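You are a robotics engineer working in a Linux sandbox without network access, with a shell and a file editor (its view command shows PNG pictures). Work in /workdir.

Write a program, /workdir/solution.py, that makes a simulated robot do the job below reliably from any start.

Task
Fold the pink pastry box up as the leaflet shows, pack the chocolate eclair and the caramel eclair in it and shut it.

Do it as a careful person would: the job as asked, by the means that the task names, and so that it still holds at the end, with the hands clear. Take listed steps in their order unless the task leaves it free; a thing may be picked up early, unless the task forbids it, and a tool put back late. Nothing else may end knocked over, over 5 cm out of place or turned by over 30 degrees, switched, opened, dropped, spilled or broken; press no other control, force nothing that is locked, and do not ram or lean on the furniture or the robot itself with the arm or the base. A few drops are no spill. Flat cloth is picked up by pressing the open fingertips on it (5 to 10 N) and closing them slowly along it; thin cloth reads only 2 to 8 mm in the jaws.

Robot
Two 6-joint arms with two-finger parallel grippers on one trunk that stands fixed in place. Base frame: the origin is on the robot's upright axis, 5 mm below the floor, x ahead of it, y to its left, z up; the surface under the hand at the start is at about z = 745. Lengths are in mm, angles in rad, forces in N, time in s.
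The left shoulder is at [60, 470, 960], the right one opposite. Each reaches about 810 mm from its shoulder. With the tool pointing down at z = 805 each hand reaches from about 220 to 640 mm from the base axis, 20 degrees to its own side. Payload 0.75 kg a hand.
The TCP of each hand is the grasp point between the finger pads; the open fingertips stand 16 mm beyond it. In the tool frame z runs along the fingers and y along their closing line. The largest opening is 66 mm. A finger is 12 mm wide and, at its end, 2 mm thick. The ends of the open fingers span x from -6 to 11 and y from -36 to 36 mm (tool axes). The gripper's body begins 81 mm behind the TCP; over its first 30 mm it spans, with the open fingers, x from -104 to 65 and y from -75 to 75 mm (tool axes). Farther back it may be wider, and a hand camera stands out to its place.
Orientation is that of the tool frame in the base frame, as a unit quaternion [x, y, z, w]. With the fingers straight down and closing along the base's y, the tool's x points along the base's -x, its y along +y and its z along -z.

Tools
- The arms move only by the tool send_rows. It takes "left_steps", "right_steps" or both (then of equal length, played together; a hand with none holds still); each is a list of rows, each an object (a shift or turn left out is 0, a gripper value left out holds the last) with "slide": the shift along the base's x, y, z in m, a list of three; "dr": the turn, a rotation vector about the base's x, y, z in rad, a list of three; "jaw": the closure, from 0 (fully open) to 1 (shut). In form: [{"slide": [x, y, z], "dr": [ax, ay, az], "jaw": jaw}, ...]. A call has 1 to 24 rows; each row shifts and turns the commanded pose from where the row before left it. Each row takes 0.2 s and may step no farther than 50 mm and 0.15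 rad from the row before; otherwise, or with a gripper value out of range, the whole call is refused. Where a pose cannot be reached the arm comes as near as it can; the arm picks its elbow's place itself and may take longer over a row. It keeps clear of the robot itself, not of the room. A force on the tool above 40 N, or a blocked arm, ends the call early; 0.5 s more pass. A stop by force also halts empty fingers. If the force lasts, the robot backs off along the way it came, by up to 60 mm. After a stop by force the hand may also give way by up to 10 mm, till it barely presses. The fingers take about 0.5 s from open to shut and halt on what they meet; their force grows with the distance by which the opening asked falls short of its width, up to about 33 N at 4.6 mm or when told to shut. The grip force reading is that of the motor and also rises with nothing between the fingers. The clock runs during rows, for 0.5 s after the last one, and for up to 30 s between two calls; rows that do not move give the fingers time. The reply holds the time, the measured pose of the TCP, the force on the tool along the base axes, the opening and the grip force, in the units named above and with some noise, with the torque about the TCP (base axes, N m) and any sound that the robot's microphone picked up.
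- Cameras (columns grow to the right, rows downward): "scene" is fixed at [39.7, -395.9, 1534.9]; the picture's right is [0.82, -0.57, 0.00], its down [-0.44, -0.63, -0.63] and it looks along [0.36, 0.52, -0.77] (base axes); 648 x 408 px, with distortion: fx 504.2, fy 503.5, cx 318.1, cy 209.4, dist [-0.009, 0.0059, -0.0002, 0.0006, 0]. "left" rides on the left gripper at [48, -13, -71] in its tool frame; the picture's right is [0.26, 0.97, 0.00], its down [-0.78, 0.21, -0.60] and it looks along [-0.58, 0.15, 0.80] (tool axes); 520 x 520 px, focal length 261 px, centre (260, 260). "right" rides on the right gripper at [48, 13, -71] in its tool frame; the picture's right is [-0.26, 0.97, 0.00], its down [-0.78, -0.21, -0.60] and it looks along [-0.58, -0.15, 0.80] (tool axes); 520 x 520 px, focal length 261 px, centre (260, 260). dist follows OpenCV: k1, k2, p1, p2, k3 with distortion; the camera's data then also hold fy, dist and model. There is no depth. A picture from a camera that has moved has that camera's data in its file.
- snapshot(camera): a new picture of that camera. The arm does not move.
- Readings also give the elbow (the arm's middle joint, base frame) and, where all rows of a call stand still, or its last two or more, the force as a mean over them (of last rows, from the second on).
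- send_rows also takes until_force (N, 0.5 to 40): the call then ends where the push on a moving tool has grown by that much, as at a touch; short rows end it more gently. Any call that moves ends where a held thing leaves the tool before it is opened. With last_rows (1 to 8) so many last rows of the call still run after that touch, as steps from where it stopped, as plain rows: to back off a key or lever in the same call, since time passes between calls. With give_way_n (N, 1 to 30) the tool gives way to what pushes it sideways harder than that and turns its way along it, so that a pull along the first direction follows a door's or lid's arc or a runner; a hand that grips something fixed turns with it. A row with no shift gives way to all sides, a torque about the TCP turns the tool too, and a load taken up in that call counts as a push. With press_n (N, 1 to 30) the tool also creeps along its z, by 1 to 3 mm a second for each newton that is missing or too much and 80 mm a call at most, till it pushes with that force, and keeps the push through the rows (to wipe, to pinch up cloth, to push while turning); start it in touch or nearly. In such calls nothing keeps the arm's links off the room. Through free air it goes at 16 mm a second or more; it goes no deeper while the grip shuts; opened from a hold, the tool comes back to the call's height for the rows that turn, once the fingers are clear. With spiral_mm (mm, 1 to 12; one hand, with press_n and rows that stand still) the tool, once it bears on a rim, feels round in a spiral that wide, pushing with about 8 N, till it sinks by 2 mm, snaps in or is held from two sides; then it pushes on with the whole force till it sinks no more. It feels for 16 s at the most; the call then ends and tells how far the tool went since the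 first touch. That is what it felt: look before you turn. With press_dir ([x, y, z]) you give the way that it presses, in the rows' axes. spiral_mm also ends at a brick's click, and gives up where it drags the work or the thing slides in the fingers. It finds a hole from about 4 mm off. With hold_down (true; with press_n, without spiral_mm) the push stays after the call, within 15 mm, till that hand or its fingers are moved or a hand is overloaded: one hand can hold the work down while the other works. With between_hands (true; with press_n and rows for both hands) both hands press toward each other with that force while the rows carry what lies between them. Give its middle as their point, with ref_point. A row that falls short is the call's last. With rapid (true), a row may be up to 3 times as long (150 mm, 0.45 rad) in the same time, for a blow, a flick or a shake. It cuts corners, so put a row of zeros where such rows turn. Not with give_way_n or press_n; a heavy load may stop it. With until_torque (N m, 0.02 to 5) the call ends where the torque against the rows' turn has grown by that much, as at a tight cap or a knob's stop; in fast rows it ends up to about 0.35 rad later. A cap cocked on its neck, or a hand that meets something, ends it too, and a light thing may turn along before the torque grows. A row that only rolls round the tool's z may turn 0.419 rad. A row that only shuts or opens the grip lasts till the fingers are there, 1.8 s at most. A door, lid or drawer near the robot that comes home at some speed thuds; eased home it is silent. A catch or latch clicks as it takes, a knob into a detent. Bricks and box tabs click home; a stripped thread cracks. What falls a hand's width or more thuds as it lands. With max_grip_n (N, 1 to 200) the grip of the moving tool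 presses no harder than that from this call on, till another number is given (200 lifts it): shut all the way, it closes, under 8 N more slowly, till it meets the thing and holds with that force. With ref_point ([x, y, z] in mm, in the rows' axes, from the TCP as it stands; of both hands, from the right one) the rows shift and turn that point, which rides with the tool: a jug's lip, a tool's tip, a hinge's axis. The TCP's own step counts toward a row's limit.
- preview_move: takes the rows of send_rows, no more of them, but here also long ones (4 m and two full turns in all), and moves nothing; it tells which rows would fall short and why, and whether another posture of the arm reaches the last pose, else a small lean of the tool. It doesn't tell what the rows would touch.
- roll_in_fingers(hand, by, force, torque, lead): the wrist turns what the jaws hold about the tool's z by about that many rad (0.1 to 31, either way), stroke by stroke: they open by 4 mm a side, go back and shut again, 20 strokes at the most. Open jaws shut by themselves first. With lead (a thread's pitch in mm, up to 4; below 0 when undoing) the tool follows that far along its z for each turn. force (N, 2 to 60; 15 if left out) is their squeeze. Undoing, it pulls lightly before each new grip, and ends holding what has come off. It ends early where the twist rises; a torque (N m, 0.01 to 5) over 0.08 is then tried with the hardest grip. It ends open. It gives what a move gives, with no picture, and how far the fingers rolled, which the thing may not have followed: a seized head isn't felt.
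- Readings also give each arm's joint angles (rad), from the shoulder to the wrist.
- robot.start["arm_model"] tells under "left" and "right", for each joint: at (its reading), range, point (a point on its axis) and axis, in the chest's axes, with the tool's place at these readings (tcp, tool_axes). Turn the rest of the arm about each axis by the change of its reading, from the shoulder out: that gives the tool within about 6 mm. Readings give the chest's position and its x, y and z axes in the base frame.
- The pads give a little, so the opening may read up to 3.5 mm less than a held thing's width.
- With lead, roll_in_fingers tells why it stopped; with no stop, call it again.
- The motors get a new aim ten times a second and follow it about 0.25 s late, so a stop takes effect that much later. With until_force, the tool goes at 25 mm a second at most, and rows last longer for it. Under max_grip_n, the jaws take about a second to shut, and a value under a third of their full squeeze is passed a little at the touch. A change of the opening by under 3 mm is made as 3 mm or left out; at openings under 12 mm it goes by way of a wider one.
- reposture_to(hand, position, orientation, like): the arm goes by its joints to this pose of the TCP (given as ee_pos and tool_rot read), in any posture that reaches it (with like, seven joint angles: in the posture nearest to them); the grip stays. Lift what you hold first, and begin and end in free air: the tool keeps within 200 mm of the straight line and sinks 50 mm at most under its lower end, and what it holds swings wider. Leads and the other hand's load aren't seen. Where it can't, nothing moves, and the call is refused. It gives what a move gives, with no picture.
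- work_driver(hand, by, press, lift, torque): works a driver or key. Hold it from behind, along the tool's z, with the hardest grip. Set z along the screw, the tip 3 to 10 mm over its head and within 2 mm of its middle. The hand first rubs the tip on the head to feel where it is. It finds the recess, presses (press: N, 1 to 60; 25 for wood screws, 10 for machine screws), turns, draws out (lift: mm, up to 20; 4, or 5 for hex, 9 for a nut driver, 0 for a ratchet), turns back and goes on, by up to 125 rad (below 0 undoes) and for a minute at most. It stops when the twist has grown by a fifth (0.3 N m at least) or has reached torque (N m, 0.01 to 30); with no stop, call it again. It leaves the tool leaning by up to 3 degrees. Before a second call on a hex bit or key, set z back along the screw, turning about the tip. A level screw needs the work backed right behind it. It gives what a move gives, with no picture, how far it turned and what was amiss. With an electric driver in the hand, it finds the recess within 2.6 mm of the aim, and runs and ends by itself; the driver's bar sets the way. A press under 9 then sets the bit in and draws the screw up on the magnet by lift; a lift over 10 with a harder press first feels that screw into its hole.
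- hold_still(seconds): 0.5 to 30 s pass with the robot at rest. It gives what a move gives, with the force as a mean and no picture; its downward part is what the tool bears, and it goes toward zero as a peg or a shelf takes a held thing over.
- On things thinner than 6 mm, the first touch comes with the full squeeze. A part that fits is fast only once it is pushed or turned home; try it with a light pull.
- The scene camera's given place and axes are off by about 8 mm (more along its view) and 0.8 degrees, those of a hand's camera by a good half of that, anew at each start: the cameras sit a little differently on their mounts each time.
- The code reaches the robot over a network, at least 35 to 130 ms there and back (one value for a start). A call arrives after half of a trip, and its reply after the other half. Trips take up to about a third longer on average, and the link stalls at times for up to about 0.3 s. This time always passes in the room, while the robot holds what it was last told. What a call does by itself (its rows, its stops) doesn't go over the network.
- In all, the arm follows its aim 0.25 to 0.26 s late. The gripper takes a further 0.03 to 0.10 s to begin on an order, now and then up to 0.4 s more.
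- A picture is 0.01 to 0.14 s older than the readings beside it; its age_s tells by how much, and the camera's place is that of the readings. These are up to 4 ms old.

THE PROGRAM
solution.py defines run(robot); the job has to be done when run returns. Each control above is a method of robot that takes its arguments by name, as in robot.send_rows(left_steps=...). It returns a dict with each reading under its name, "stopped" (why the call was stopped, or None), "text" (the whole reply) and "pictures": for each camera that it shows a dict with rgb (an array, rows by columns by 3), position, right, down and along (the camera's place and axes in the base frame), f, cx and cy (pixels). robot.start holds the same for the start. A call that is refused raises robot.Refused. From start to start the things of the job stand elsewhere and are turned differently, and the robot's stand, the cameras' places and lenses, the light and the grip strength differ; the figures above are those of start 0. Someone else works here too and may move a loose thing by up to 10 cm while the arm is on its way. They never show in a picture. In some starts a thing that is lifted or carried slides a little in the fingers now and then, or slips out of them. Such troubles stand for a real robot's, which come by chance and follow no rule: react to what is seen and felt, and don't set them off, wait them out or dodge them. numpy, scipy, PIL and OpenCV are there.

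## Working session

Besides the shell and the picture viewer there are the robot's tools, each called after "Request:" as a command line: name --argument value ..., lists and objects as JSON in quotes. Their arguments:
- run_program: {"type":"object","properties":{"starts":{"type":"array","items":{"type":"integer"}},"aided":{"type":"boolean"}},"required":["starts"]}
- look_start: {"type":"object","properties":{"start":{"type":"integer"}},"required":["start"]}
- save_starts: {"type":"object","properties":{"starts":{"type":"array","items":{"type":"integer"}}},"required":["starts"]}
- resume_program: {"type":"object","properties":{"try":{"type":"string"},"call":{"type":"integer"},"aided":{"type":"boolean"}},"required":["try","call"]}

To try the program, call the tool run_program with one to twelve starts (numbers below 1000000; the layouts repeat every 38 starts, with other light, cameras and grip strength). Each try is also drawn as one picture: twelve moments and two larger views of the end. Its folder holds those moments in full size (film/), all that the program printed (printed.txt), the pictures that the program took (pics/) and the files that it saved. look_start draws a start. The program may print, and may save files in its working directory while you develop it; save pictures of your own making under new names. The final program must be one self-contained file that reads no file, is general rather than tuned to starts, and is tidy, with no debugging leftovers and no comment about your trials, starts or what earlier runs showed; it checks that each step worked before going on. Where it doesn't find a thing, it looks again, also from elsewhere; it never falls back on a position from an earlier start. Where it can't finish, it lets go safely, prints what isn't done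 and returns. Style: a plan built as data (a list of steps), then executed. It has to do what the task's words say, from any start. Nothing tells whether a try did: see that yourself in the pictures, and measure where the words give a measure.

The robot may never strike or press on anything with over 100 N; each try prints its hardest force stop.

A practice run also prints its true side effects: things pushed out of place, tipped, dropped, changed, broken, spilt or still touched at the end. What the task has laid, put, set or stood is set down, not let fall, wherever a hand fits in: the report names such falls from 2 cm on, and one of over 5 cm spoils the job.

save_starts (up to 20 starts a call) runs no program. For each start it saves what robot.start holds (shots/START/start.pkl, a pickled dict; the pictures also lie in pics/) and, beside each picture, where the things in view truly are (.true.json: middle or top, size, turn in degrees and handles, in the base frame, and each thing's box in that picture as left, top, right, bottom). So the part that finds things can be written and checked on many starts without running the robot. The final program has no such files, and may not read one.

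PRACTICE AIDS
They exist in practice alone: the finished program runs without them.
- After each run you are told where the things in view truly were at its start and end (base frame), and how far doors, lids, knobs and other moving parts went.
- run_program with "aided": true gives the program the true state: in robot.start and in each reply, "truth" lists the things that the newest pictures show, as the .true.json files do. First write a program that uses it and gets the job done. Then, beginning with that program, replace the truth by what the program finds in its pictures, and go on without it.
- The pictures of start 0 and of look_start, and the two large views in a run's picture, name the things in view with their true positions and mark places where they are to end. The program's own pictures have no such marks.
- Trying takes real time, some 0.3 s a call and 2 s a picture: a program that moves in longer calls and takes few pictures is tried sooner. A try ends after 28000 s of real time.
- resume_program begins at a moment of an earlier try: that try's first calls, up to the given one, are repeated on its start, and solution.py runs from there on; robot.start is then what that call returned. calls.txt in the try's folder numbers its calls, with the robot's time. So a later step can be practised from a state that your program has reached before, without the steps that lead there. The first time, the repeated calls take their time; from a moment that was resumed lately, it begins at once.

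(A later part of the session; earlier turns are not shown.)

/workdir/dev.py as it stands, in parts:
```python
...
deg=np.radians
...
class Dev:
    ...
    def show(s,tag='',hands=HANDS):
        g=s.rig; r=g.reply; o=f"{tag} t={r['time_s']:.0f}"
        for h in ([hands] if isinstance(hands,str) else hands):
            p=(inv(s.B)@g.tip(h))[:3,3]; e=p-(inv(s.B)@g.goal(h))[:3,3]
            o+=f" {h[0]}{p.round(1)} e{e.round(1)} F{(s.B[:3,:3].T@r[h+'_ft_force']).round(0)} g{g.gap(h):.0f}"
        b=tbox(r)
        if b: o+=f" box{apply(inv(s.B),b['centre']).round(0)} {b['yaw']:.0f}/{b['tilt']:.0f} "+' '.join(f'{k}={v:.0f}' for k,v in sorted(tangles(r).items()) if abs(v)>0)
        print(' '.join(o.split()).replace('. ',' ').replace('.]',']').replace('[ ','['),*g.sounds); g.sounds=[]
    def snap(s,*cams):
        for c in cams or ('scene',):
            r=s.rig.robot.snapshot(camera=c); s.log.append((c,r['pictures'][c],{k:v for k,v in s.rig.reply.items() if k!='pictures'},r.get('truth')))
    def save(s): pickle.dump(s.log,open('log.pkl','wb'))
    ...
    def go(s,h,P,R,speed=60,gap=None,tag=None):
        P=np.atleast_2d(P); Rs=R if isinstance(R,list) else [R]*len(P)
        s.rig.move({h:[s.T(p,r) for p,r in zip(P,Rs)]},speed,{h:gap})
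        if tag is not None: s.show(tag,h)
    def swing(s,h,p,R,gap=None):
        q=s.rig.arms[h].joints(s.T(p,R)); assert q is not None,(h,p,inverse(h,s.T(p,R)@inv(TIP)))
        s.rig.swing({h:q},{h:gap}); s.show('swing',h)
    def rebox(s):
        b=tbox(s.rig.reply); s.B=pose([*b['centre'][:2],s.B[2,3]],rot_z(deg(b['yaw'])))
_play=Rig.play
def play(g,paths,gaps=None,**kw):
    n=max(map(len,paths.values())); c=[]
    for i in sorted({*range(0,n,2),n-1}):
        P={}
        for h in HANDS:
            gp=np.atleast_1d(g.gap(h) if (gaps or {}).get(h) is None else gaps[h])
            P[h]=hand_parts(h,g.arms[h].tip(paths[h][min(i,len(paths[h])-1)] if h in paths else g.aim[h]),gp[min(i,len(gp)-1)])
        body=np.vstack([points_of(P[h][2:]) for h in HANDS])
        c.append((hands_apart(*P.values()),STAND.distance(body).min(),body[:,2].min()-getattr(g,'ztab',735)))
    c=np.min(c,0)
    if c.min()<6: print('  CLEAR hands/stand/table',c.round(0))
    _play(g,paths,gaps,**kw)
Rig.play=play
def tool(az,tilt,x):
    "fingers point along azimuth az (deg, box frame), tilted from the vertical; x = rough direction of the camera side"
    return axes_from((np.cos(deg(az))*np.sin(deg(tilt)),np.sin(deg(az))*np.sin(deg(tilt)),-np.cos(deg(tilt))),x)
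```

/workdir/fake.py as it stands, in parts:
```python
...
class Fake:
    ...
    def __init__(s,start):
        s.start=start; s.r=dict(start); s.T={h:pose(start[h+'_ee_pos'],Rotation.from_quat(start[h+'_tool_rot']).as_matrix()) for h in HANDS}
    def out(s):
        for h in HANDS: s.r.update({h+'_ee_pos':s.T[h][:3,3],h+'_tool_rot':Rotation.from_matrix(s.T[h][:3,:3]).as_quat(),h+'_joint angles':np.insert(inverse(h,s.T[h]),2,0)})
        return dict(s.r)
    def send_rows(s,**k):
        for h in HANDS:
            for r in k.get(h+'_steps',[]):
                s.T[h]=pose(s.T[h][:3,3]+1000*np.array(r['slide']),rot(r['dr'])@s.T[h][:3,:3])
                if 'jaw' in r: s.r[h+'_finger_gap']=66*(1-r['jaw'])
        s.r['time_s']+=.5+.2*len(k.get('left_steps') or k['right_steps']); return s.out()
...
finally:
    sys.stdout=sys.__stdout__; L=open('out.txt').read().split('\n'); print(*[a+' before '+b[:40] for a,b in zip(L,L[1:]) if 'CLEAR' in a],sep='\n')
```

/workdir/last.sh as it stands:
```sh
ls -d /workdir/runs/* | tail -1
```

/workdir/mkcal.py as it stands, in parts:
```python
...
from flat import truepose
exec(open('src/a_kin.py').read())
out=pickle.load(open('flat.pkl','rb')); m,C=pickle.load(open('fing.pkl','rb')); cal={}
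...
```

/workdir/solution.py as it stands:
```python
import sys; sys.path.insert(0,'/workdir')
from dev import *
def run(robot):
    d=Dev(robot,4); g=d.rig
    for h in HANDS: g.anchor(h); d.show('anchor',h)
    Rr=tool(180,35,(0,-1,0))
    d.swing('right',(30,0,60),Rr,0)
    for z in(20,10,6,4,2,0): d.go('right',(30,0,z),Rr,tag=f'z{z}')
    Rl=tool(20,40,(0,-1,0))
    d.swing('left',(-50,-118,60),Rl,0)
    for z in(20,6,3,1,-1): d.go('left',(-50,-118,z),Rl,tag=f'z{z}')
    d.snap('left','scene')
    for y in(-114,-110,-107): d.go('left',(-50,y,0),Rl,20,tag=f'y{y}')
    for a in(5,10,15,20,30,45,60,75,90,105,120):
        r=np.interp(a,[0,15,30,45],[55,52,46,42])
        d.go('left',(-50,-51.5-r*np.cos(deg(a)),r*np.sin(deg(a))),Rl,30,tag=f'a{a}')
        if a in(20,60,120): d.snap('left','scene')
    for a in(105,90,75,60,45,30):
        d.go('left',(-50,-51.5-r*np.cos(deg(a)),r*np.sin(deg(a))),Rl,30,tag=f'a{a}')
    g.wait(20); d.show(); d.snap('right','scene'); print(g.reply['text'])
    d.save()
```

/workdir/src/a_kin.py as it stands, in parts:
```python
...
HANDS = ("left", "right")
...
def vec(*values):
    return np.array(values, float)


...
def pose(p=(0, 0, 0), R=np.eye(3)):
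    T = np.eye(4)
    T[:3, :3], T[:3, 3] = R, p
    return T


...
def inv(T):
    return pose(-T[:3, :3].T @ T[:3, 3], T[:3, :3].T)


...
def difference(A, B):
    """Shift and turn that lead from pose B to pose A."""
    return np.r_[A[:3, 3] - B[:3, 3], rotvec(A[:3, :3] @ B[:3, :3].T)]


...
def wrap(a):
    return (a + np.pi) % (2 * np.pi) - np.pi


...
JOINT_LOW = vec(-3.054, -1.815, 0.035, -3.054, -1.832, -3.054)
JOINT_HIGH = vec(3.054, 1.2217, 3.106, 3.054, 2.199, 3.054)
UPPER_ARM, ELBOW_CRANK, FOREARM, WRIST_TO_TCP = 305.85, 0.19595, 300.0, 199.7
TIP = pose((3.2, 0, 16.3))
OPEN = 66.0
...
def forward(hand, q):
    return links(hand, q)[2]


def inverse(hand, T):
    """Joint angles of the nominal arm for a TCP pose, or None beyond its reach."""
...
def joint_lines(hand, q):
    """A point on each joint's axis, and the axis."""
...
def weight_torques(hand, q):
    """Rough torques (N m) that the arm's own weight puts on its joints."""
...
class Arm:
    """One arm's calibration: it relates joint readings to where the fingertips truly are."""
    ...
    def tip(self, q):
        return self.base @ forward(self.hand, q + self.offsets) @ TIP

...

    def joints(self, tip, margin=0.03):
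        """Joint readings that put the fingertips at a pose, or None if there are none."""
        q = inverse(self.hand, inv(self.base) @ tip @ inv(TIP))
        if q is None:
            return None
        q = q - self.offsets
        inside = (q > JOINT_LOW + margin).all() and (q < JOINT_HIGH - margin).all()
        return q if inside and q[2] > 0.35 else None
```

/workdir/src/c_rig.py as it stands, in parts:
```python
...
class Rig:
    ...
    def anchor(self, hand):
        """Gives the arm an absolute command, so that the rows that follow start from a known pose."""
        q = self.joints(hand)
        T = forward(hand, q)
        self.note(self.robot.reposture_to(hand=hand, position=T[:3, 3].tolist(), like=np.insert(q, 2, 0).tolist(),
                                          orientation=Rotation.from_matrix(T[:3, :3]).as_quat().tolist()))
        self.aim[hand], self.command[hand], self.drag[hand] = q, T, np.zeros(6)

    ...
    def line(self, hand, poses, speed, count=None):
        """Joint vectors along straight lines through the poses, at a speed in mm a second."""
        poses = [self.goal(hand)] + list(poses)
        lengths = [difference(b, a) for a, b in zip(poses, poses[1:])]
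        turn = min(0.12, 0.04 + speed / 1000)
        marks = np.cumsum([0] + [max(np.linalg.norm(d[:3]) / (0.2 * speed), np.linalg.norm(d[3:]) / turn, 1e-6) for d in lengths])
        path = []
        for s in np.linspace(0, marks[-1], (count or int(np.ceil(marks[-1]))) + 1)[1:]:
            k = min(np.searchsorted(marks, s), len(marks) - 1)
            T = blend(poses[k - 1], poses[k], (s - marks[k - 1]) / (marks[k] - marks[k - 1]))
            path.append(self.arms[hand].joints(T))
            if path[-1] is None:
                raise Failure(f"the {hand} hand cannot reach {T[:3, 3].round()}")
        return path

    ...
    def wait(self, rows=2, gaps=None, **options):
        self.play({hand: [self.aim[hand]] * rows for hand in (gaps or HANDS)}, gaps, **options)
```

```bash
cd /workdir; python3 - <<'E'
s=open('src/a_kin.py').read()
i=s.index('    def joints(self, tip')
s=s[:i]+'''    def postures(self, tip, margin=0.04):
        """All joint readings that put the fingertips at a pose."""
        q = inverse(self.hand, inv(self.base) @ tip @ inv(TIP))
        if q is None or q[2] < STRAIGHTEST:
            return []
        both = [q - self.offsets, np.r_[q[:3], wrap(q[3] + np.pi), -q[4], wrap(q[5] + np.pi)] - self.offsets]
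        return [q for q in both if (q > JOINT_LOW + margin).all() and (q < JOINT_HIGH - margin).all()]

    def follow(self, tip, last):
        """Joint readings close to the last ones for a pose. At limits and at a straight wrist the turn gives way."""
        target = inv(self.base) @ tip
        weights = vec(10, 10, 10, 50, 50, 50)
        steady = vec(0.1, 0.1, 0.1, 5, 0.1, 0.1)
        low, high = np.maximum(JOINT_LOW + 0.04, (-9, -9, STRAIGHTEST, -9, -9, -9)), JOINT_HIGH - 0.04
        q = last.copy()
        for _ in range(12):
            T = forward(self.hand, q + self.offsets) @ TIP
            points, axes = joint_lines(self.hand, q + self.offsets)
            J = np.hstack([np.cross(axes, T[:3, 3] - points), axes]).T * weights[:, None]
            miss = difference(target, T)
            over = q - np.clip(q, low, high)
            wall = 1e6 * (over != 0)
            step = np.linalg.solve(J.T @ J + np.diag(steady**2 + wall), J.T @ (miss * weights) - steady**2 * (q - last) - wall * over)
            q += step / max(1, np.abs(step).max() / 0.25)
            if np.abs(step).max() < 1e-3:
                break
        return q, difference(tip, self.tip(q))
'''
s=s.replace('TIP = pose(','STRAIGHTEST = 0.4\nTIP = pose(')
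open('src/a_kin.py','w').write(s)
s=open('src/c_rig.py').read()
s=s.replace('''            path.append(self.arms[hand].joints(T))
            if path[-1] is None:
''','''            q, miss = self.arms[hand].follow(T, path[-1] if path else self.aim[hand])
            path.append(q)
            if np.linalg.norm(miss[:3]) > 2 or np.linalg.norm(miss[3:]) > 0.3:
''')
open('src/c_rig.py','w').write(s)
s=open('dev.py').read()
s=s.replace("q=s.rig.arms[h].joints(s.T(p,R)); assert q is not None,(h,p,inverse(h,s.T(p,R)@inv(TIP)))","Q=s.rig.arms[h].postures(s.T(p,R)); assert Q,(h,p,inverse(h,s.T(p,R)@inv(TIP))); q=min(Q,key=lambda q:q[3]**2+.5*q[5]**2); print(q)")
open('dev.py','w').write(s)
s=open('fake.py').read()
s=s.replace("np.insert(inverse(h,s.T[h]),2,0)","np.insert(Arm(h).follow(s.T[h]@TIP,s.q[h])[0],2,0)").replace("s.start=start;","s.start=start; s.q={h:np.delete(start[h+'_joint angles'],2) for h in HANDS};").replace("                if 'jaw' in r","                s.q[h]=Arm(h).follow(s.T[h]@TIP,s.q[h])[0]\n                if 'jaw' in r")
open('fake.py','w').write(s)
E
python3 fake.py 4
```

```text
  CLEAR hands/stand/table [ 30. -11.  29.] before swing t=12 l[-44 -116.9 79 ] e[6 1.1 19 
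  CLEAR hands/stand/table [ 81. -20.  29.] before z20 t=13 l[-44.8 -116.7 25 ] e[5.2 1.3 5
  CLEAR hands/stand/table [ 83. -21.  23.] before z6 t=14 l[-44.8 -116.3 11 ] e[5.2 1.7 5 
  CLEAR hands/stand/table [ 83. -21.  20.] before z3 t=15 l[-44.8 -116.2 8 ] e[5.2 1.8 5 ]
  CLEAR hands/stand/table [ 83. -21.  18.] before z1 t=16 l[-44.8 -116.1 6 ] e[5.2 1.9 5 ]
  CLEAR hands/stand/table [ 83. -21.  16.] before z-1 t=16 l[-44.8 -116.1 4.1] e[5.2 1.9 5
  CLEAR hands/stand/table [ 80. -20.  16.] before y-114 t=17 l[-39.3 -109.1 19.7] e[10.7 4
  CLEAR hands/stand/table [ 76. -20.  17.] before y-110 t=18 l[-45.9 -107.4 4.4] e[4.1 2.6
  CLEAR hands/stand/table [ 76. -20.  17.] before y-107 t=19 l[-45.9 -104.4 4.5] e[4.1 2.6
  CLEAR hands/stand/table [ 73. -20.  22.] before a5 t=19 l[-41.1 -100.7 25.5] e[8.9 4.6 2
  CLEAR hands/stand/table [ 71. -21.  26.] before a10 t=20 l[-43.2 -99.9 28.7] e[6.8 3.8 1
  CLEAR hands/stand/table [ 69. -20.  29.] before a15 t=21 l[-43 -97.8 33.2] e[7 3.9 19.7]
  CLEAR hands/stand/table [ 69. -19.  29.] before a20 t=22 l[-39.1 -92.9 39.8] e[10.9 5.6 
  CLEAR hands/stand/table [ 67. -20.  29.] before a30 t=22 l[-39.5 -85.6 45.8] e[10.5 5.7 
  CLEAR hands/stand/table [ 68. -17.  29.] before a45 t=24 l[-39.9 -75.3 52.8] e[10.1 5.9 
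  CLEAR hands/stand/table [65. -7. 29.] before a60 t=24 l[-40.3 -66.5 59.7] e[9.7 6 23.
  CLEAR hands/stand/table [64. -1. 29.] before a75 t=25 l[-40.6 -56.1 64.1] e[9.4 6.2 2
  CLEAR hands/stand/table [64.  5. 29.] before a75 t=31 l[-43.1 -60.8 61.2] e[6.9 1.6 2
  CLEAR hands/stand/table [64. -3. 29.] before a60 t=32 l[-49.2 -74 38.5] e[0.8 -1.5 2.
  CLEAR hands/stand/table [ 66. -11.  29.] before a45 t=33 l[-49.2 -82.5 31.8] e[0.8 -1.3 
  CLEAR hands/stand/table [ 67. -19.  29.] before a30 t=33 l[-49.3 -89 23.1] e[0.7 -1.1 2.
  CLEAR hands/stand/table [ 67. -19.  29.] before t=38 l[-49.3 -89 23.1] e[0.7 -1.1 2.1] F
```

Request:
run_program --starts '[4]' --aided true

```text
start 4: the program ran to its end; ended at 42 s after 46 calls; force stops 0; side effects: pastry box is still touched; picture: runs/008_start4/film.png
truly, at the start (base frame, mm): pink pastry box middle [327.0, -14.0, 733.0], turned -89.0 degrees; chocolate eclair middle [484.0, -293.0, 748.0], turned -145.0 degrees; pink pastry box inside top [331.0, -14.0, 735.0], turned -89.0 degrees; caramel eclair middle [437.0, -232.0, 748.0], turned -141.0 degrees; white eclair tray middle [460.0, -262.0, 736.0], turned 127.0 degrees; pink pastry box front wall middle [248.0, -15.0, 733.0], turned to 0.0 degrees (shut 90.0, open 0.0); pink pastry box left front ear middle [248.0, 88.0, 733.0], turned to -0.0 degrees (shut 90.0, open 0.0); pink pastry box left outer wall middle [325.0, 97.0, 733.0], turned to -0.0 degrees (shut 90.0, open 0.0); pink pastry box right inner wall middle [329.0, -185.0, 733.0], turned to -0.0 degrees (shut 90.0, open 0.0); pink pastry box back wall middle [406.0, -13.0, 733.0], turned to -0.0 degrees (shut 90.0, open 0.0); pink pastry box left wall top middle [325.0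, 128.0, 733.0], turned to -0.0 degrees (shut 90.0, open 0.0); pink pastry box right front ear middle [250.0, -117.0, 733.0], turned to -0.0 degrees (shut 90.0, open 0.0); pink pastry box right wall top middle [328.0, -155.0, 733.0], turned to -0.0 degrees (shut 90.0, open 0.0); pink pastry box right outer wall middle [328.0, -125.0, 733.0], turned to -0.0 degrees (shut 90.0, open 0.0); pink pastry box left back ear middle [403.0, 90.0, 733.0], turned to 0.0 degrees (shut 90.0, open 0.0); pink pastry box left inner wall middle [325.0, 158.0, 733.0], turned to -0.0 degrees (shut 90.0, open 0.0)
truly, at the end (base frame, mm): pink pastry box middle [327.0, -13.0, 733.0], turned -89.0 degrees; chocolate eclair middle [484.0, -293.0, 748.0], turned -145.0 degrees; pink pastry box inside top [331.0, -13.0, 735.0], turned -89.0 degrees; caramel eclair middle [437.0, -232.0, 748.0], turned -141.0 degrees; pink pastry box right outer wall middle [329.0, -124.0, 733.0], turned to 0.0 degrees (shut 90.0, open 0.0); pink pastry box back wall middle [406.0, -12.0, 733.0], turned to -0.0 degrees (shut 90.0, open 0.0); pink pastry box front wall middle [249.0, -14.0, 733.0], turned to 0.0 degrees (shut 90.0, open 0.0); pink pastry box right back ear middle [406.0, -114.0, 733.0], turned to 0.0 degrees (shut 90.0, open 0.0); pink pastry box right front ear middle [251.0, -116.0, 733.0], turned to 0.0 degrees (shut 90.0, open 0.0); pink pastry box right wall top middle [329.0, -155.0, 733.0], turned to -0.0 degrees (shut 90.0, open 0.0); pink pastry box left front ear middle [249.0, 88.0, 733.0], turned to 0.0 degrees (shut 90.0, open 0.0); pink pastry box right inner wall middle [329.0, -185.0, 733.0], turned to -0.0 degrees (shut 90.0, open 0.0); pink pastry box left outer wall middle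 [326.0, 98.0, 733.0], turned to 0.0 degrees (shut 90.0, open 0.0); pink pastry box lid middle [484.0, -11.0, 733.0], turned to 0.0 degrees (shut 90.0, open 0.0); pink pastry box left back ear middle [404.0, 90.0, 733.0], turned to 0.0 degrees (shut 90.0, open 0.0); pink pastry box right lid wing middle [485.0, -103.0, 733.0], turned to 0.0 degrees (shut 90.0, open 0.0)
truly, parts that move: pink pastry box front wall turns from 90 (shut) to 0 (open) degrees: 0 at the start, 0 to 0 on the way, 0 at the end; pink pastry box left front ear turns from 90 (shut) to 0 (open) degrees: -0 at the start, -0 to -0 on the way, 0 at the end; pink pastry box left outer wall turns from 90 (shut) to 0 (open) degrees: -0 at the start, -0 to -0 on the way, 0 at the end; pink pastry box right inner wall turns from 90 (shut) to 0 (open) degrees: -0 at the start, -0 to -0 on the way, -0 at the end; pink pastry box back wall turns from 90 (shut) to 0 (open) degrees: -0 at the start, -0 to -0 on the way, -0 at the end; pink pastry box left wall top turns from 90 (shut) to 0 (open) degrees: -0 at the start, -0 to -0 on the way, -0 at the end; pink pastry box right front ear turns from 90 (shut) to 0 (open) degrees: -0 at the start, -0 to -0 on the way, 0 at the end; pink pastry box right wall top turns from 90 (shut) to 0 (open) degrees: -0 at the start, -0 to -0 on the way, -0 at the end
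```

```bash
cd /workdir; cat $(sh last.sh)/out.txt | head -38
```

```text
anchor t=1 l[-23.2 -43.2 316.6] e[-0.3 -0 -3 ] F[-1 -0 0] g66 box[0 0 1] -89/0
anchor t=2 r[305.1 82.5 295.5] e[-0.1 0 -0.4] F[0 -1 2] g66 box[0 0 1] -89/0
[ 0.82  0.53  1.86  1.05  0.5  -0.05]
swing t=6 r[30.3 -1 61.5] e[0.3 -1 1.5] F[1 0 2] g0 box[0 0 1] -89/0
z20 t=7 r[29.8 -0.6 22.7] e[-0.2 -0.6 2.7] F[4 -3 3] g0 box[0 0 1] -89/0
z10 t=8 r[29.6 -0.5 12.6] e[-0.4 -0.5 2.6] F[3 -3 4] g0 box[0 0 1] -89/0
z6 t=8 r[29.7 -1 8.4] e[-0.3 -1 2.4] F[4 -3 3] g0 box[0 0 1] -89/0
z4 t=9 r[29.2 -0.4 6.6] e[-0.8 -0.4 2.6] F[3 -2 4] g0 box[0 0 1] -89/0
z2 t=10 r[29.5 -0.9 3.9] e[-0.5 -0.9 1.9] F[2 -4 2] g0 box[0 0 1] -89/0
z0 t=11 r[28.8 -0.3 3.7] e[-1.2 -0.3 3.7] F[4 -4 6] g0 box[-1 0 1] -89/0
[ 1.25  0.39  2.21  0.07 -0.14  1.17]
  CLEAR hands/stand/table [ 30. -11.  29.]
swing t=14 l[-32.1 -112.1 67.7] e[17.9 5.9 7.7] F[6 2 -4] g0 box[-1 0 1] -89/0
  CLEAR hands/stand/table [ 81. -20.  29.]
z20 t=15 l[-30.4 -111.6 69.4] e[19.6 6.4 49.4] F[2 1 0] g0 box[-1 0 1] -89/0
  CLEAR hands/stand/table [ 83. -21.  23.]
z6 t=16 l[-30.5 -111.6 69.4] e[19.5 6.4 63.4] F[2 0 -1] g0 box[-1 0 1] -89/0
  CLEAR hands/stand/table [ 83. -21.  20.]
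z3 t=17 l[-30.5 -111.6 69.4] e[19.5 6.4 66.4] F[2 0 -0] g0 box[-1 0 1] -89/0
  CLEAR hands/stand/table [ 83. -21.  18.]
z1 t=17 l[-30.5 -111.6 69.4] e[19.5 6.4 68.4] F[2 1 0] g0 box[-1 0 1] -89/0
  CLEAR hands/stand/table [ 83. -21.  16.]
z-1 t=18 l[-30.5 -111.6 69.4] e[19.5 6.4 70.4] F[2 1 -0] g0 box[-1 0 1] -89/0
  CLEAR hands/stand/table [ 80. -20.  16.]
y-114 t=20 l[-32.8 -109.6 68.2] e[17.2 4.4 68.2] F[-1 -0 -4] g0 box[-1 0 1] -89/0
  CLEAR hands/stand/table [ 76. -20.  17.]
y-110 t=20 l[-33.7 -106 68.5] e[16.3 4 68.5] F[-2 -2 0] g0 box[-1 0 1] -89/0
  CLEAR hands/stand/table [ 76. -20.  17.]
y-107 t=21 l[-34.4 -103.9 68.1] e[15.6 3.1 68.1] F[-5 -1 0] g0 box[-1 0 1] -89/0
  CLEAR hands/stand/table [ 73. -20.  22.]
a5 t=22 l[-33.3 -101.8 73.2] e[16.7 3.5 68.5] F[-1 0 -5] g0 box[-1 0 1] -89/0
  CLEAR hands/stand/table [ 71. -21.  26.]
a10 t=23 l[-33.3 -101.8 73.3] e[16.7 1.9 64.1] F[-1 1 -4] g0 box[-1 0 1] -89/0
  CLEAR hands/stand/table [ 69. -20.  29.]
a15 t=24 l[-32.8 -100.1 77.2] e[17.2 1.6 63.7] F[-2 0 -4] g0 box[-1 0 1] -89/0
  CLEAR hands/stand/table [ 69. -19.  29.]
a20 t=24 l[-28.9 -94.7 84 ] e[21.1 3.8 66.9] F[-1 1 -5] g0 box[-1 0 1] -89/0
  CLEAR hands/stand/table [ 67. -20.  29.]
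```

```bash
cd /workdir; tail -30 $(sh last.sh)/out.txt | grep -v -E '^(left|right)_|chest' | cut -c1-250 | tail -5; python3 - <<'E'
s=open('fake.py').read()
s=s.replace("s.q[h]=Arm(h).follow(s.T[h]@TIP,s.q[h])[0]","a=Arm(h); c=a.follow(s.T[h]@TIP,s.q[h])[0]; c=a.follow(s.T[h]@TIP,c)[0]; c=c+a.sag*weight_torques(h,c); s.q[h]=np.clip(s.q[h],c-a.friction,c+a.friction)")
i=s.index("        for h in HANDS: s.r.update"); j=s.index("\n",i)
s=s[:i]+"        for h in HANDS: T=forward(h,s.q[h]); s.r.update({h+'_ee_pos':T[:3,3],h+'_tool_rot':Rotation.from_matrix(T[:3,:3]).as_quat(),h+'_joint angles':np.insert(s.q[h],2,0)})"+s[j:]
s=s.replace("print(*[a+' before '+b[:40] for a,b in zip(L,L[1:]) if 'CLEAR' in a],sep='\\n')","print(*[a+' before '+b[:12] for a,b in zip(L,L[1:]) if 'CLEAR' in a][:12],sep='\\n'); print('last:',L[-2][:100])")
open('fake.py','w').write(s)
s=open('dev.py').read()
s=s.replace("    _play(g,paths,gaps,**kw)\n","    _play(g,paths,gaps,**kw)\n").replace("Rig.play=play","""Rig.play=play
_note=Rig.note
def note(g,r):
    _note(g,r)
    for k,v in r.items():
        if not k.startswith(('left_','right_','chest')) and 'allow a turn' not in k and k not in('stopped','text','time_s','truth','pictures'): print('  REPLY',k,':',v)
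Rig.note=note""")
open('dev.py','w').write(s)
E
sed -i 's/Dev(robot,4)/Dev(robot,36)/; s/Rl=tool(20,40,(0,-1,0))/Rl=tool(15,25,(0,-1,0))/; s/(20,10,6,4,2,0)/(10,2,0,-2)/; s/; print(g.reply\[.text.\])//' solution.py; python3 fake.py 36
```

```text
  CLEAR hands/stand/table [ 67. -19.  29.]
t=42 l[-31.7 -81.4 91.2] e[18.3 6.5 70.2] F[0 2 2] g0 r[28.6 -0.1 3.6] e[-1.4 -0.1 3.6] F[3 -4 4] g0 box[-1 0 1] -89/0
time_s: 42.3
left joints allow a turn about the tool's z of: [3.84, -2.967]
right joints allow a turn about the tool's z of: [3.316, -2.618]
  CLEAR hands/stand/table [  3. 106.  90.] before   REPLY arm_
  CLEAR hands/stand/table [69.  1. 28.] before   REPLY arm_
  CLEAR hands/stand/table [67.  0. 28.] before   REPLY arm_
  CLEAR hands/stand/table [68.  0. 28.] before   REPLY arm_
  CLEAR hands/stand/table [67.  0. 28.] before   REPLY arm_
  CLEAR hands/stand/table [66.  0. 28.] before   REPLY arm_
  CLEAR hands/stand/table [66.  2. 28.] before   REPLY arm_
  CLEAR hands/stand/table [66.  5. 28.] before   REPLY arm_
last: t=36 l[-50 -87.9 21 ] e[0 -0 0] F[0 1 0] g0 r[29.4 -0.9 -2.4] e[-0.6 -0.9 -0.4] F[-0 0 0] g0
```

```bash
cd /workdir; sed -i "s/'truth','pictures'): print/'truth','pictures','arm_model'): print/" dev.py; cat > solution.py <<'E'
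import sys; sys.path.insert(0,'/workdir')
from dev import *
def run(robot):
    d=Dev(robot,36); g=d.rig
    for h in HANDS: g.anchor(h)
    Rl=tool(15,25,(0,-1,0)); Rr=tool(180,35,(0,-1,0))
    d.swing('left',(-90,-60,120),Rl,0)
    d.swing('right',(30,0,60),Rr,0)
    for z in(10,2,0,-2): d.go('right',(30,0,z),Rr,tag=f'z{z}')
    for y in(10,20,30): d.go('right',(30,y,-2),Rr,tag=f'y{y}')
    d.rebox()
    d.go('left',(-50,-118,60),Rl)
    for z in(6,3,1,-1): d.go('left',(-50,-118,z),Rl,tag=f'z{z}')
    d.snap('left','scene')
    for y in(-114,-110,-107): d.go('left',(-50,y,0),Rl,20,tag=f'y{y}')
    for a in(5,10,15,20,30,45,60,75,90,105,120):
        r=np.interp(a,[0,15,30,45],[55,52,46,42])
        d.go('left',(-50,-51.5-r*np.cos(deg(a)),r*np.sin(deg(a))),Rl,30,tag=f'a{a}')
        if a in(20,60,120): d.snap('left','scene')
    for a in(105,90,75,60,45,30):
        d.go('left',(-50,-51.5-r*np.cos(deg(a)),r*np.sin(deg(a))),Rl,30,tag=f'a{a}')
    g.wait(20); d.show(); d.snap('right','scene')
    d.save()
E
python3 fake.py 36
```

```text
last: y30 t=11 r[29.8 29.7 -2.4] e[-0.2 -0.3 -0.4] F[-0 0 0] g0Traceback (most recent call last):
  File "/workdir/fake.py", line 21, in <module>
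    try: runpy.run_path('/workdir/solution.py')['run'](Fake(st))
         ~~~~~~~~~~~~~~~~~~~~~~~~~~~~~~~~~~~~~~~~~~~~~^^^^^^^^^^
  File "/workdir/solution.py", line 11, in run
    d.rebox()
    ~~~~~~~^^
  File "/workdir/dev.py", line 38, in rebox
    b=tbox(s.rig.reply); s.B=pose([*b['centre'][:2],s.B[2,3]],rot_z(deg(b['yaw'])))
                                    ~^^^^^^^^^^
TypeError: 'NoneType' object is not subscriptable
```

Request:
run_program --starts '[36]' --aided true

```text
start 36: the program ran to its end; ended at 44 s after 47 calls; force stops 0; side effects: pastry box is still touched; picture: runs/009_start36/film.png
truly, at the start (base frame, mm): pink pastry box middle [356.0, 6.0, 735.0], turned -98.0 degrees; chocolate eclair middle [464.0, -342.0, 750.0], turned 168.0 degrees; pink pastry box inside top [360.0, 6.0, 736.0], turned -98.0 degrees; caramel eclair middle [477.0, -267.0, 750.0], turned 172.0 degrees; pink pastry box front wall middle [278.0, 16.0, 735.0], turned to 0.0 degrees (shut 90.0, open 0.0); pink pastry box back wall middle [435.0, -4.0, 735.0], turned to -0.0 degrees (shut 90.0, open 0.0); pink pastry box left outer wall middle [371.0, 116.0, 735.0], turned to -0.0 degrees (shut 90.0, open 0.0); pink pastry box left front ear middle [293.0, 118.0, 735.0], turned to -0.0 degrees (shut 90.0, open 0.0); pink pastry box left back ear middle [447.0, 97.0, 735.0], turned to 0.0 degrees (shut 90.0, open 0.0); pink pastry box right outer wall middle [341.0, -104.0, 735.0], turned to -0.0 degrees (shut 90.0, open 0.0); pink pastry box left wall top middle [375.0, 147.0, 735.0], turned to -0.0 degrees (shut 90.0, open 0.0); pink pastry box right front ear middle [266.0, -85.0, 735.0], turned to -0.0 degrees (shut 90.0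, open 0.0); pink pastry box right back ear middle [420.0, -106.0, 735.0], turned to 0.0 degrees (shut 90.0, open 0.0); pink pastry box right wall top middle [337.0, -135.0, 735.0], turned to -0.0 degrees (shut 90.0, open 0.0); pink pastry box left inner wall middle [379.0, 176.0, 735.0], turned to -0.0 degrees (shut 90.0, open 0.0); pink pastry box lid middle [511.0, -15.0, 735.0], turned to -0.0 degrees (shut 90.0, open 0.0)
truly, at the end (base frame, mm): pink pastry box middle [385.0, 6.0, 735.0], turned -98.0 degrees; chocolate eclair middle [464.0, -342.0, 750.0], turned 168.0 degrees; pink pastry box inside top [389.0, 6.0, 736.0], turned -98.0 degrees; caramel eclair middle [477.0, -267.0, 750.0], turned 172.0 degrees; pink pastry box left front ear middle [323.0, 119.0, 735.0], turned to 0.0 degrees (shut 90.0, open 0.0); pink pastry box front wall middle [307.0, 18.0, 735.0], turned to 0.0 degrees (shut 90.0, open 0.0); pink pastry box right outer wall middle [369.0, -103.0, 735.0], turned to 0.0 degrees (shut 90.0, open 0.0); pink pastry box back wall middle [463.0, -5.0, 735.0], turned to -0.0 degrees (shut 90.0, open 0.0); pink pastry box right back ear middle [447.0, -106.0, 735.0], turned to 0.0 degrees (shut 90.0, open 0.0); pink pastry box right wall top middle [365.0, -134.0, 735.0], turned to -0.0 degrees (shut 90.0, open 0.0); pink pastry box right front ear middle [294.0, -84.0, 735.0], turned to 0.0 degrees (shut 90.0, open 0.0); pink pastry box left outer wall middle [401.0, 116.0, 735.0], turned to 0.0 degrees (shut 90.0, open 0.0); pink pastry box left wall top middle [405.0, 147.0, 735.0], turned to -0.0 degrees (shut 90.0, open 0.0); pink pastry box right inner wall middle [360.0, -164.0, 735.0], turned to -0.0 degrees (shut 90.0, open 0.0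); pink pastry box left inner wall middle [410.0, 177.0, 735.0], turned to -0.0 degrees (shut 90.0, open 0.0); pink pastry box lid middle [540.0, -16.0, 735.0], turned to 0.0 degrees (shut 90.0, open 0.0)
truly, parts that move: pink pastry box front wall turns from 90 (shut) to 0 (open) degrees: 0 at the start, 0 to 0 on the way, 0 at the end; pink pastry box back wall turns from 90 (shut) to 0 (open) degrees: -0 at the start, -0 to -0 on the way, -0 at the end; pink pastry box left outer wall turns from 90 (shut) to 0 (open) degrees: -0 at the start, -0 to -0 on the way, 0 at the end; pink pastry box left front ear turns from 90 (shut) to 0 (open) degrees: -0 at the start, -0 to -0 on the way, 0 at the end; pink pastry box left back ear turns from 90 (shut) to 0 (open) degrees: 0 at the start, 0 to 0 on the way, 0 at the end; pink pastry box right outer wall turns from 90 (shut) to 0 (open) degrees: -0 at the start, -0 to -0 on the way, 0 at the end; pink pastry box left wall top turns from 90 (shut) to 0 (open) degrees: -0 at the start, -0 to -0 on the way, -0 at the end; pink pastry box right front ear turns from 90 (shut) to 0 (open) degrees: -0 at the start, -0 to -0 on the way, 0 at the end
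```

```bash
cd /workdir; cat $(sh last.sh)/out.txt | head -48
```

```text
[0.83 0.23 2.02 0.52 0.55 0.39]
swing t=4 l[-89.6 -60.1 121.6] e[0.4 -0.1 1.6] F[4 4 -2] g0 box[0 -0 2] -98/0
[0.87 0.58 1.77 0.84 0.42 0.22]
swing t=8 r[31 0.3 62.5] e[1 0.3 2.5] F[-1 2 3] g0 box[0 -0 2] -98/0
z10 t=9 r[30.7 -0.2 11.6] e[0.7 -0.2 1.6] F[4 -2 4] g0 box[0 -0 2] -98/0
z2 t=10 r[30.4 0.3 4.4] e[0.4 0.3 2.4] F[5 -3 4] g0 box[0 -0 2] -98/0
z0 t=11 r[29.4 0.8 4.2] e[-0.6 0.8 4.2] F[5 -3 5] g0 box[-1 1 2] -98/0
z-2 t=11 r[28.1 1.4 4.2] e[-1.9 1.4 6.2] F[6 -2 7] g0 box[-2 0 2] -98/0
y10 t=12 r[26.5 7.4 4.2] e[-3.5 -2.6 6.2] F[4 -6 6] g0 box[-3 6 2] -97/0
y20 t=13 r[26.9 18 4.1] e[-3.1 -2 6.1] F[5 -5 6] g0 box[-3 15 2] -97/0
y30 t=14 r[26.4 28.5 4 ] e[-3.6 -1.5 6 ] F[4 -4 6] g0 box[-4 24 2] -97/0
z6 t=17 l[-50.7 -117.7 6.8] e[-0.7 0.3 0.8] F[-3 -2 3] g0 box[-0 1 2] -97/0
z3 t=18 l[-50.4 -118 3.4] e[-0.4 -0 0.4] F[-3 -1 2] g0 box[-0 1 2] -97/0
z1 t=19 l[-50.4 -118.6 2.1] e[-0.4 -0.6 1.1] F[-4 -2 4] g0 box[-0 1 2] -97/0
z-1 t=20 l[-49.8 -118.3 2.1] e[0.2 -0.3 3.1] F[-7 -4 8] g0 box[-0 1 2] -97/0
y-114 t=21 l[-49.1 -116.7 1.9] e[0.9 -2.7 1.9] F[-4 -6 6] g0 box[-0 1 2] -97/0
y-110 t=22 l[-48 -113 1.8] e[2 -3 1.8] F[-5 -5 8] g0 box[-0 1 2] -97/0
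y-107 t=23 l[-48.1 -109.2 1.9] e[1.9 -2.2 1.9] F[-3 -5 5] g0 box[-0 3 2] -98/0
a5 t=24 l[-49.8 -105.6 5.8] e[0.2 -0.3 1.1] F[0 -1 -3] g0 box[1 4 2] -98/0
a10 t=24 l[-49.8 -103.1 10.9] e[0.2 0.6 1.7] F[-0 -1 -4] g0 box[1 4 2] -98/0
a15 t=25 l[-49.8 -101.7 15 ] e[0.2 0 1.5] F[0 -1 -3] g0 box[1 4 2] -98/0
a20 t=26 l[-50 -98.8 18.8] e[0 -0.3 1.7] F[0 -1 -4] g0 box[1 4 2] -98/0
a30 t=27 l[-50.5 -91.2 24.6] e[-0.5 0.2 1.6] F[1 -1 -5] g0 box[1 4 2] -98/0
a45 t=28 l[-49.4 -81 33 ] e[0.6 0.2 3.3] F[3 2 -4] g0 box[1 4 2] -98/0
a60 t=29 l[-50.1 -72.4 38 ] e[-0.1 0.1 1.6] F[-0 -0 -3] g0 box[1 4 2] -98/0
a75 t=30 l[-50.3 -62.4 40.9] e[-0.3 -0.1 0.3] F[-4 -4 1] g0 box[1 4 2] -98/0
a90 t=31 l[-50.3 -51.8 42.7] e[-0.3 -0.3 0.7] F[-2 -4 2] g0 box[1 4 2] -98/0
a105 t=32 l[-50.2 -41.3 41.7] e[-0.2 -0.7 1.2] F[-3 -4 2] g0 box[1 4 2] -98/0
a120 t=33 l[-50.8 -30.9 38 ] e[-0.8 -0.4 1.6] F[-4 -5 2] g0 box[1 4 2] -98/0
a105 t=34 l[-50.1 -40.5 43.2] e[-0.1 0.2 2.7] F[5 5 -3] g0 box[1 4 2] -98/0
a90 t=36 l[-50.1 -51.8 43.9] e[-0.1 -0.3 1.9] F[4 6 -3] g0 box[1 4 2] -98/0
a75 t=36 l[-50.2 -62.4 42.6] e[-0.2 -0.1 2 ] F[4 5 -2] g0 box[1 4 2] -98/0
a60 t=38 l[-50.2 -72 38.2] e[-0.2 0.5 1.8] F[3 4 -4] g0 box[1 4 2] -98/0
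a45 t=38 l[-49.6 -80.4 30.7] e[0.4 0.8 1 ] F[1 2 2] g0 box[1 4 2] -98/0
a30 t=40 l[-50.2 -88 20.9] e[-0.2 -0.1 -0.1] F[1 1 2] g0 box[1 4 2] -98/0
t=44 l[-50.2 -88.2 20.7] e[-0.2 -0.3 -0.3] F[1 2 3] g0 r[31.8 6.7 3.9] e[-2.6 1.4 5.9] F[4 -3 7] g0 box[1 4 2] -98/0
```

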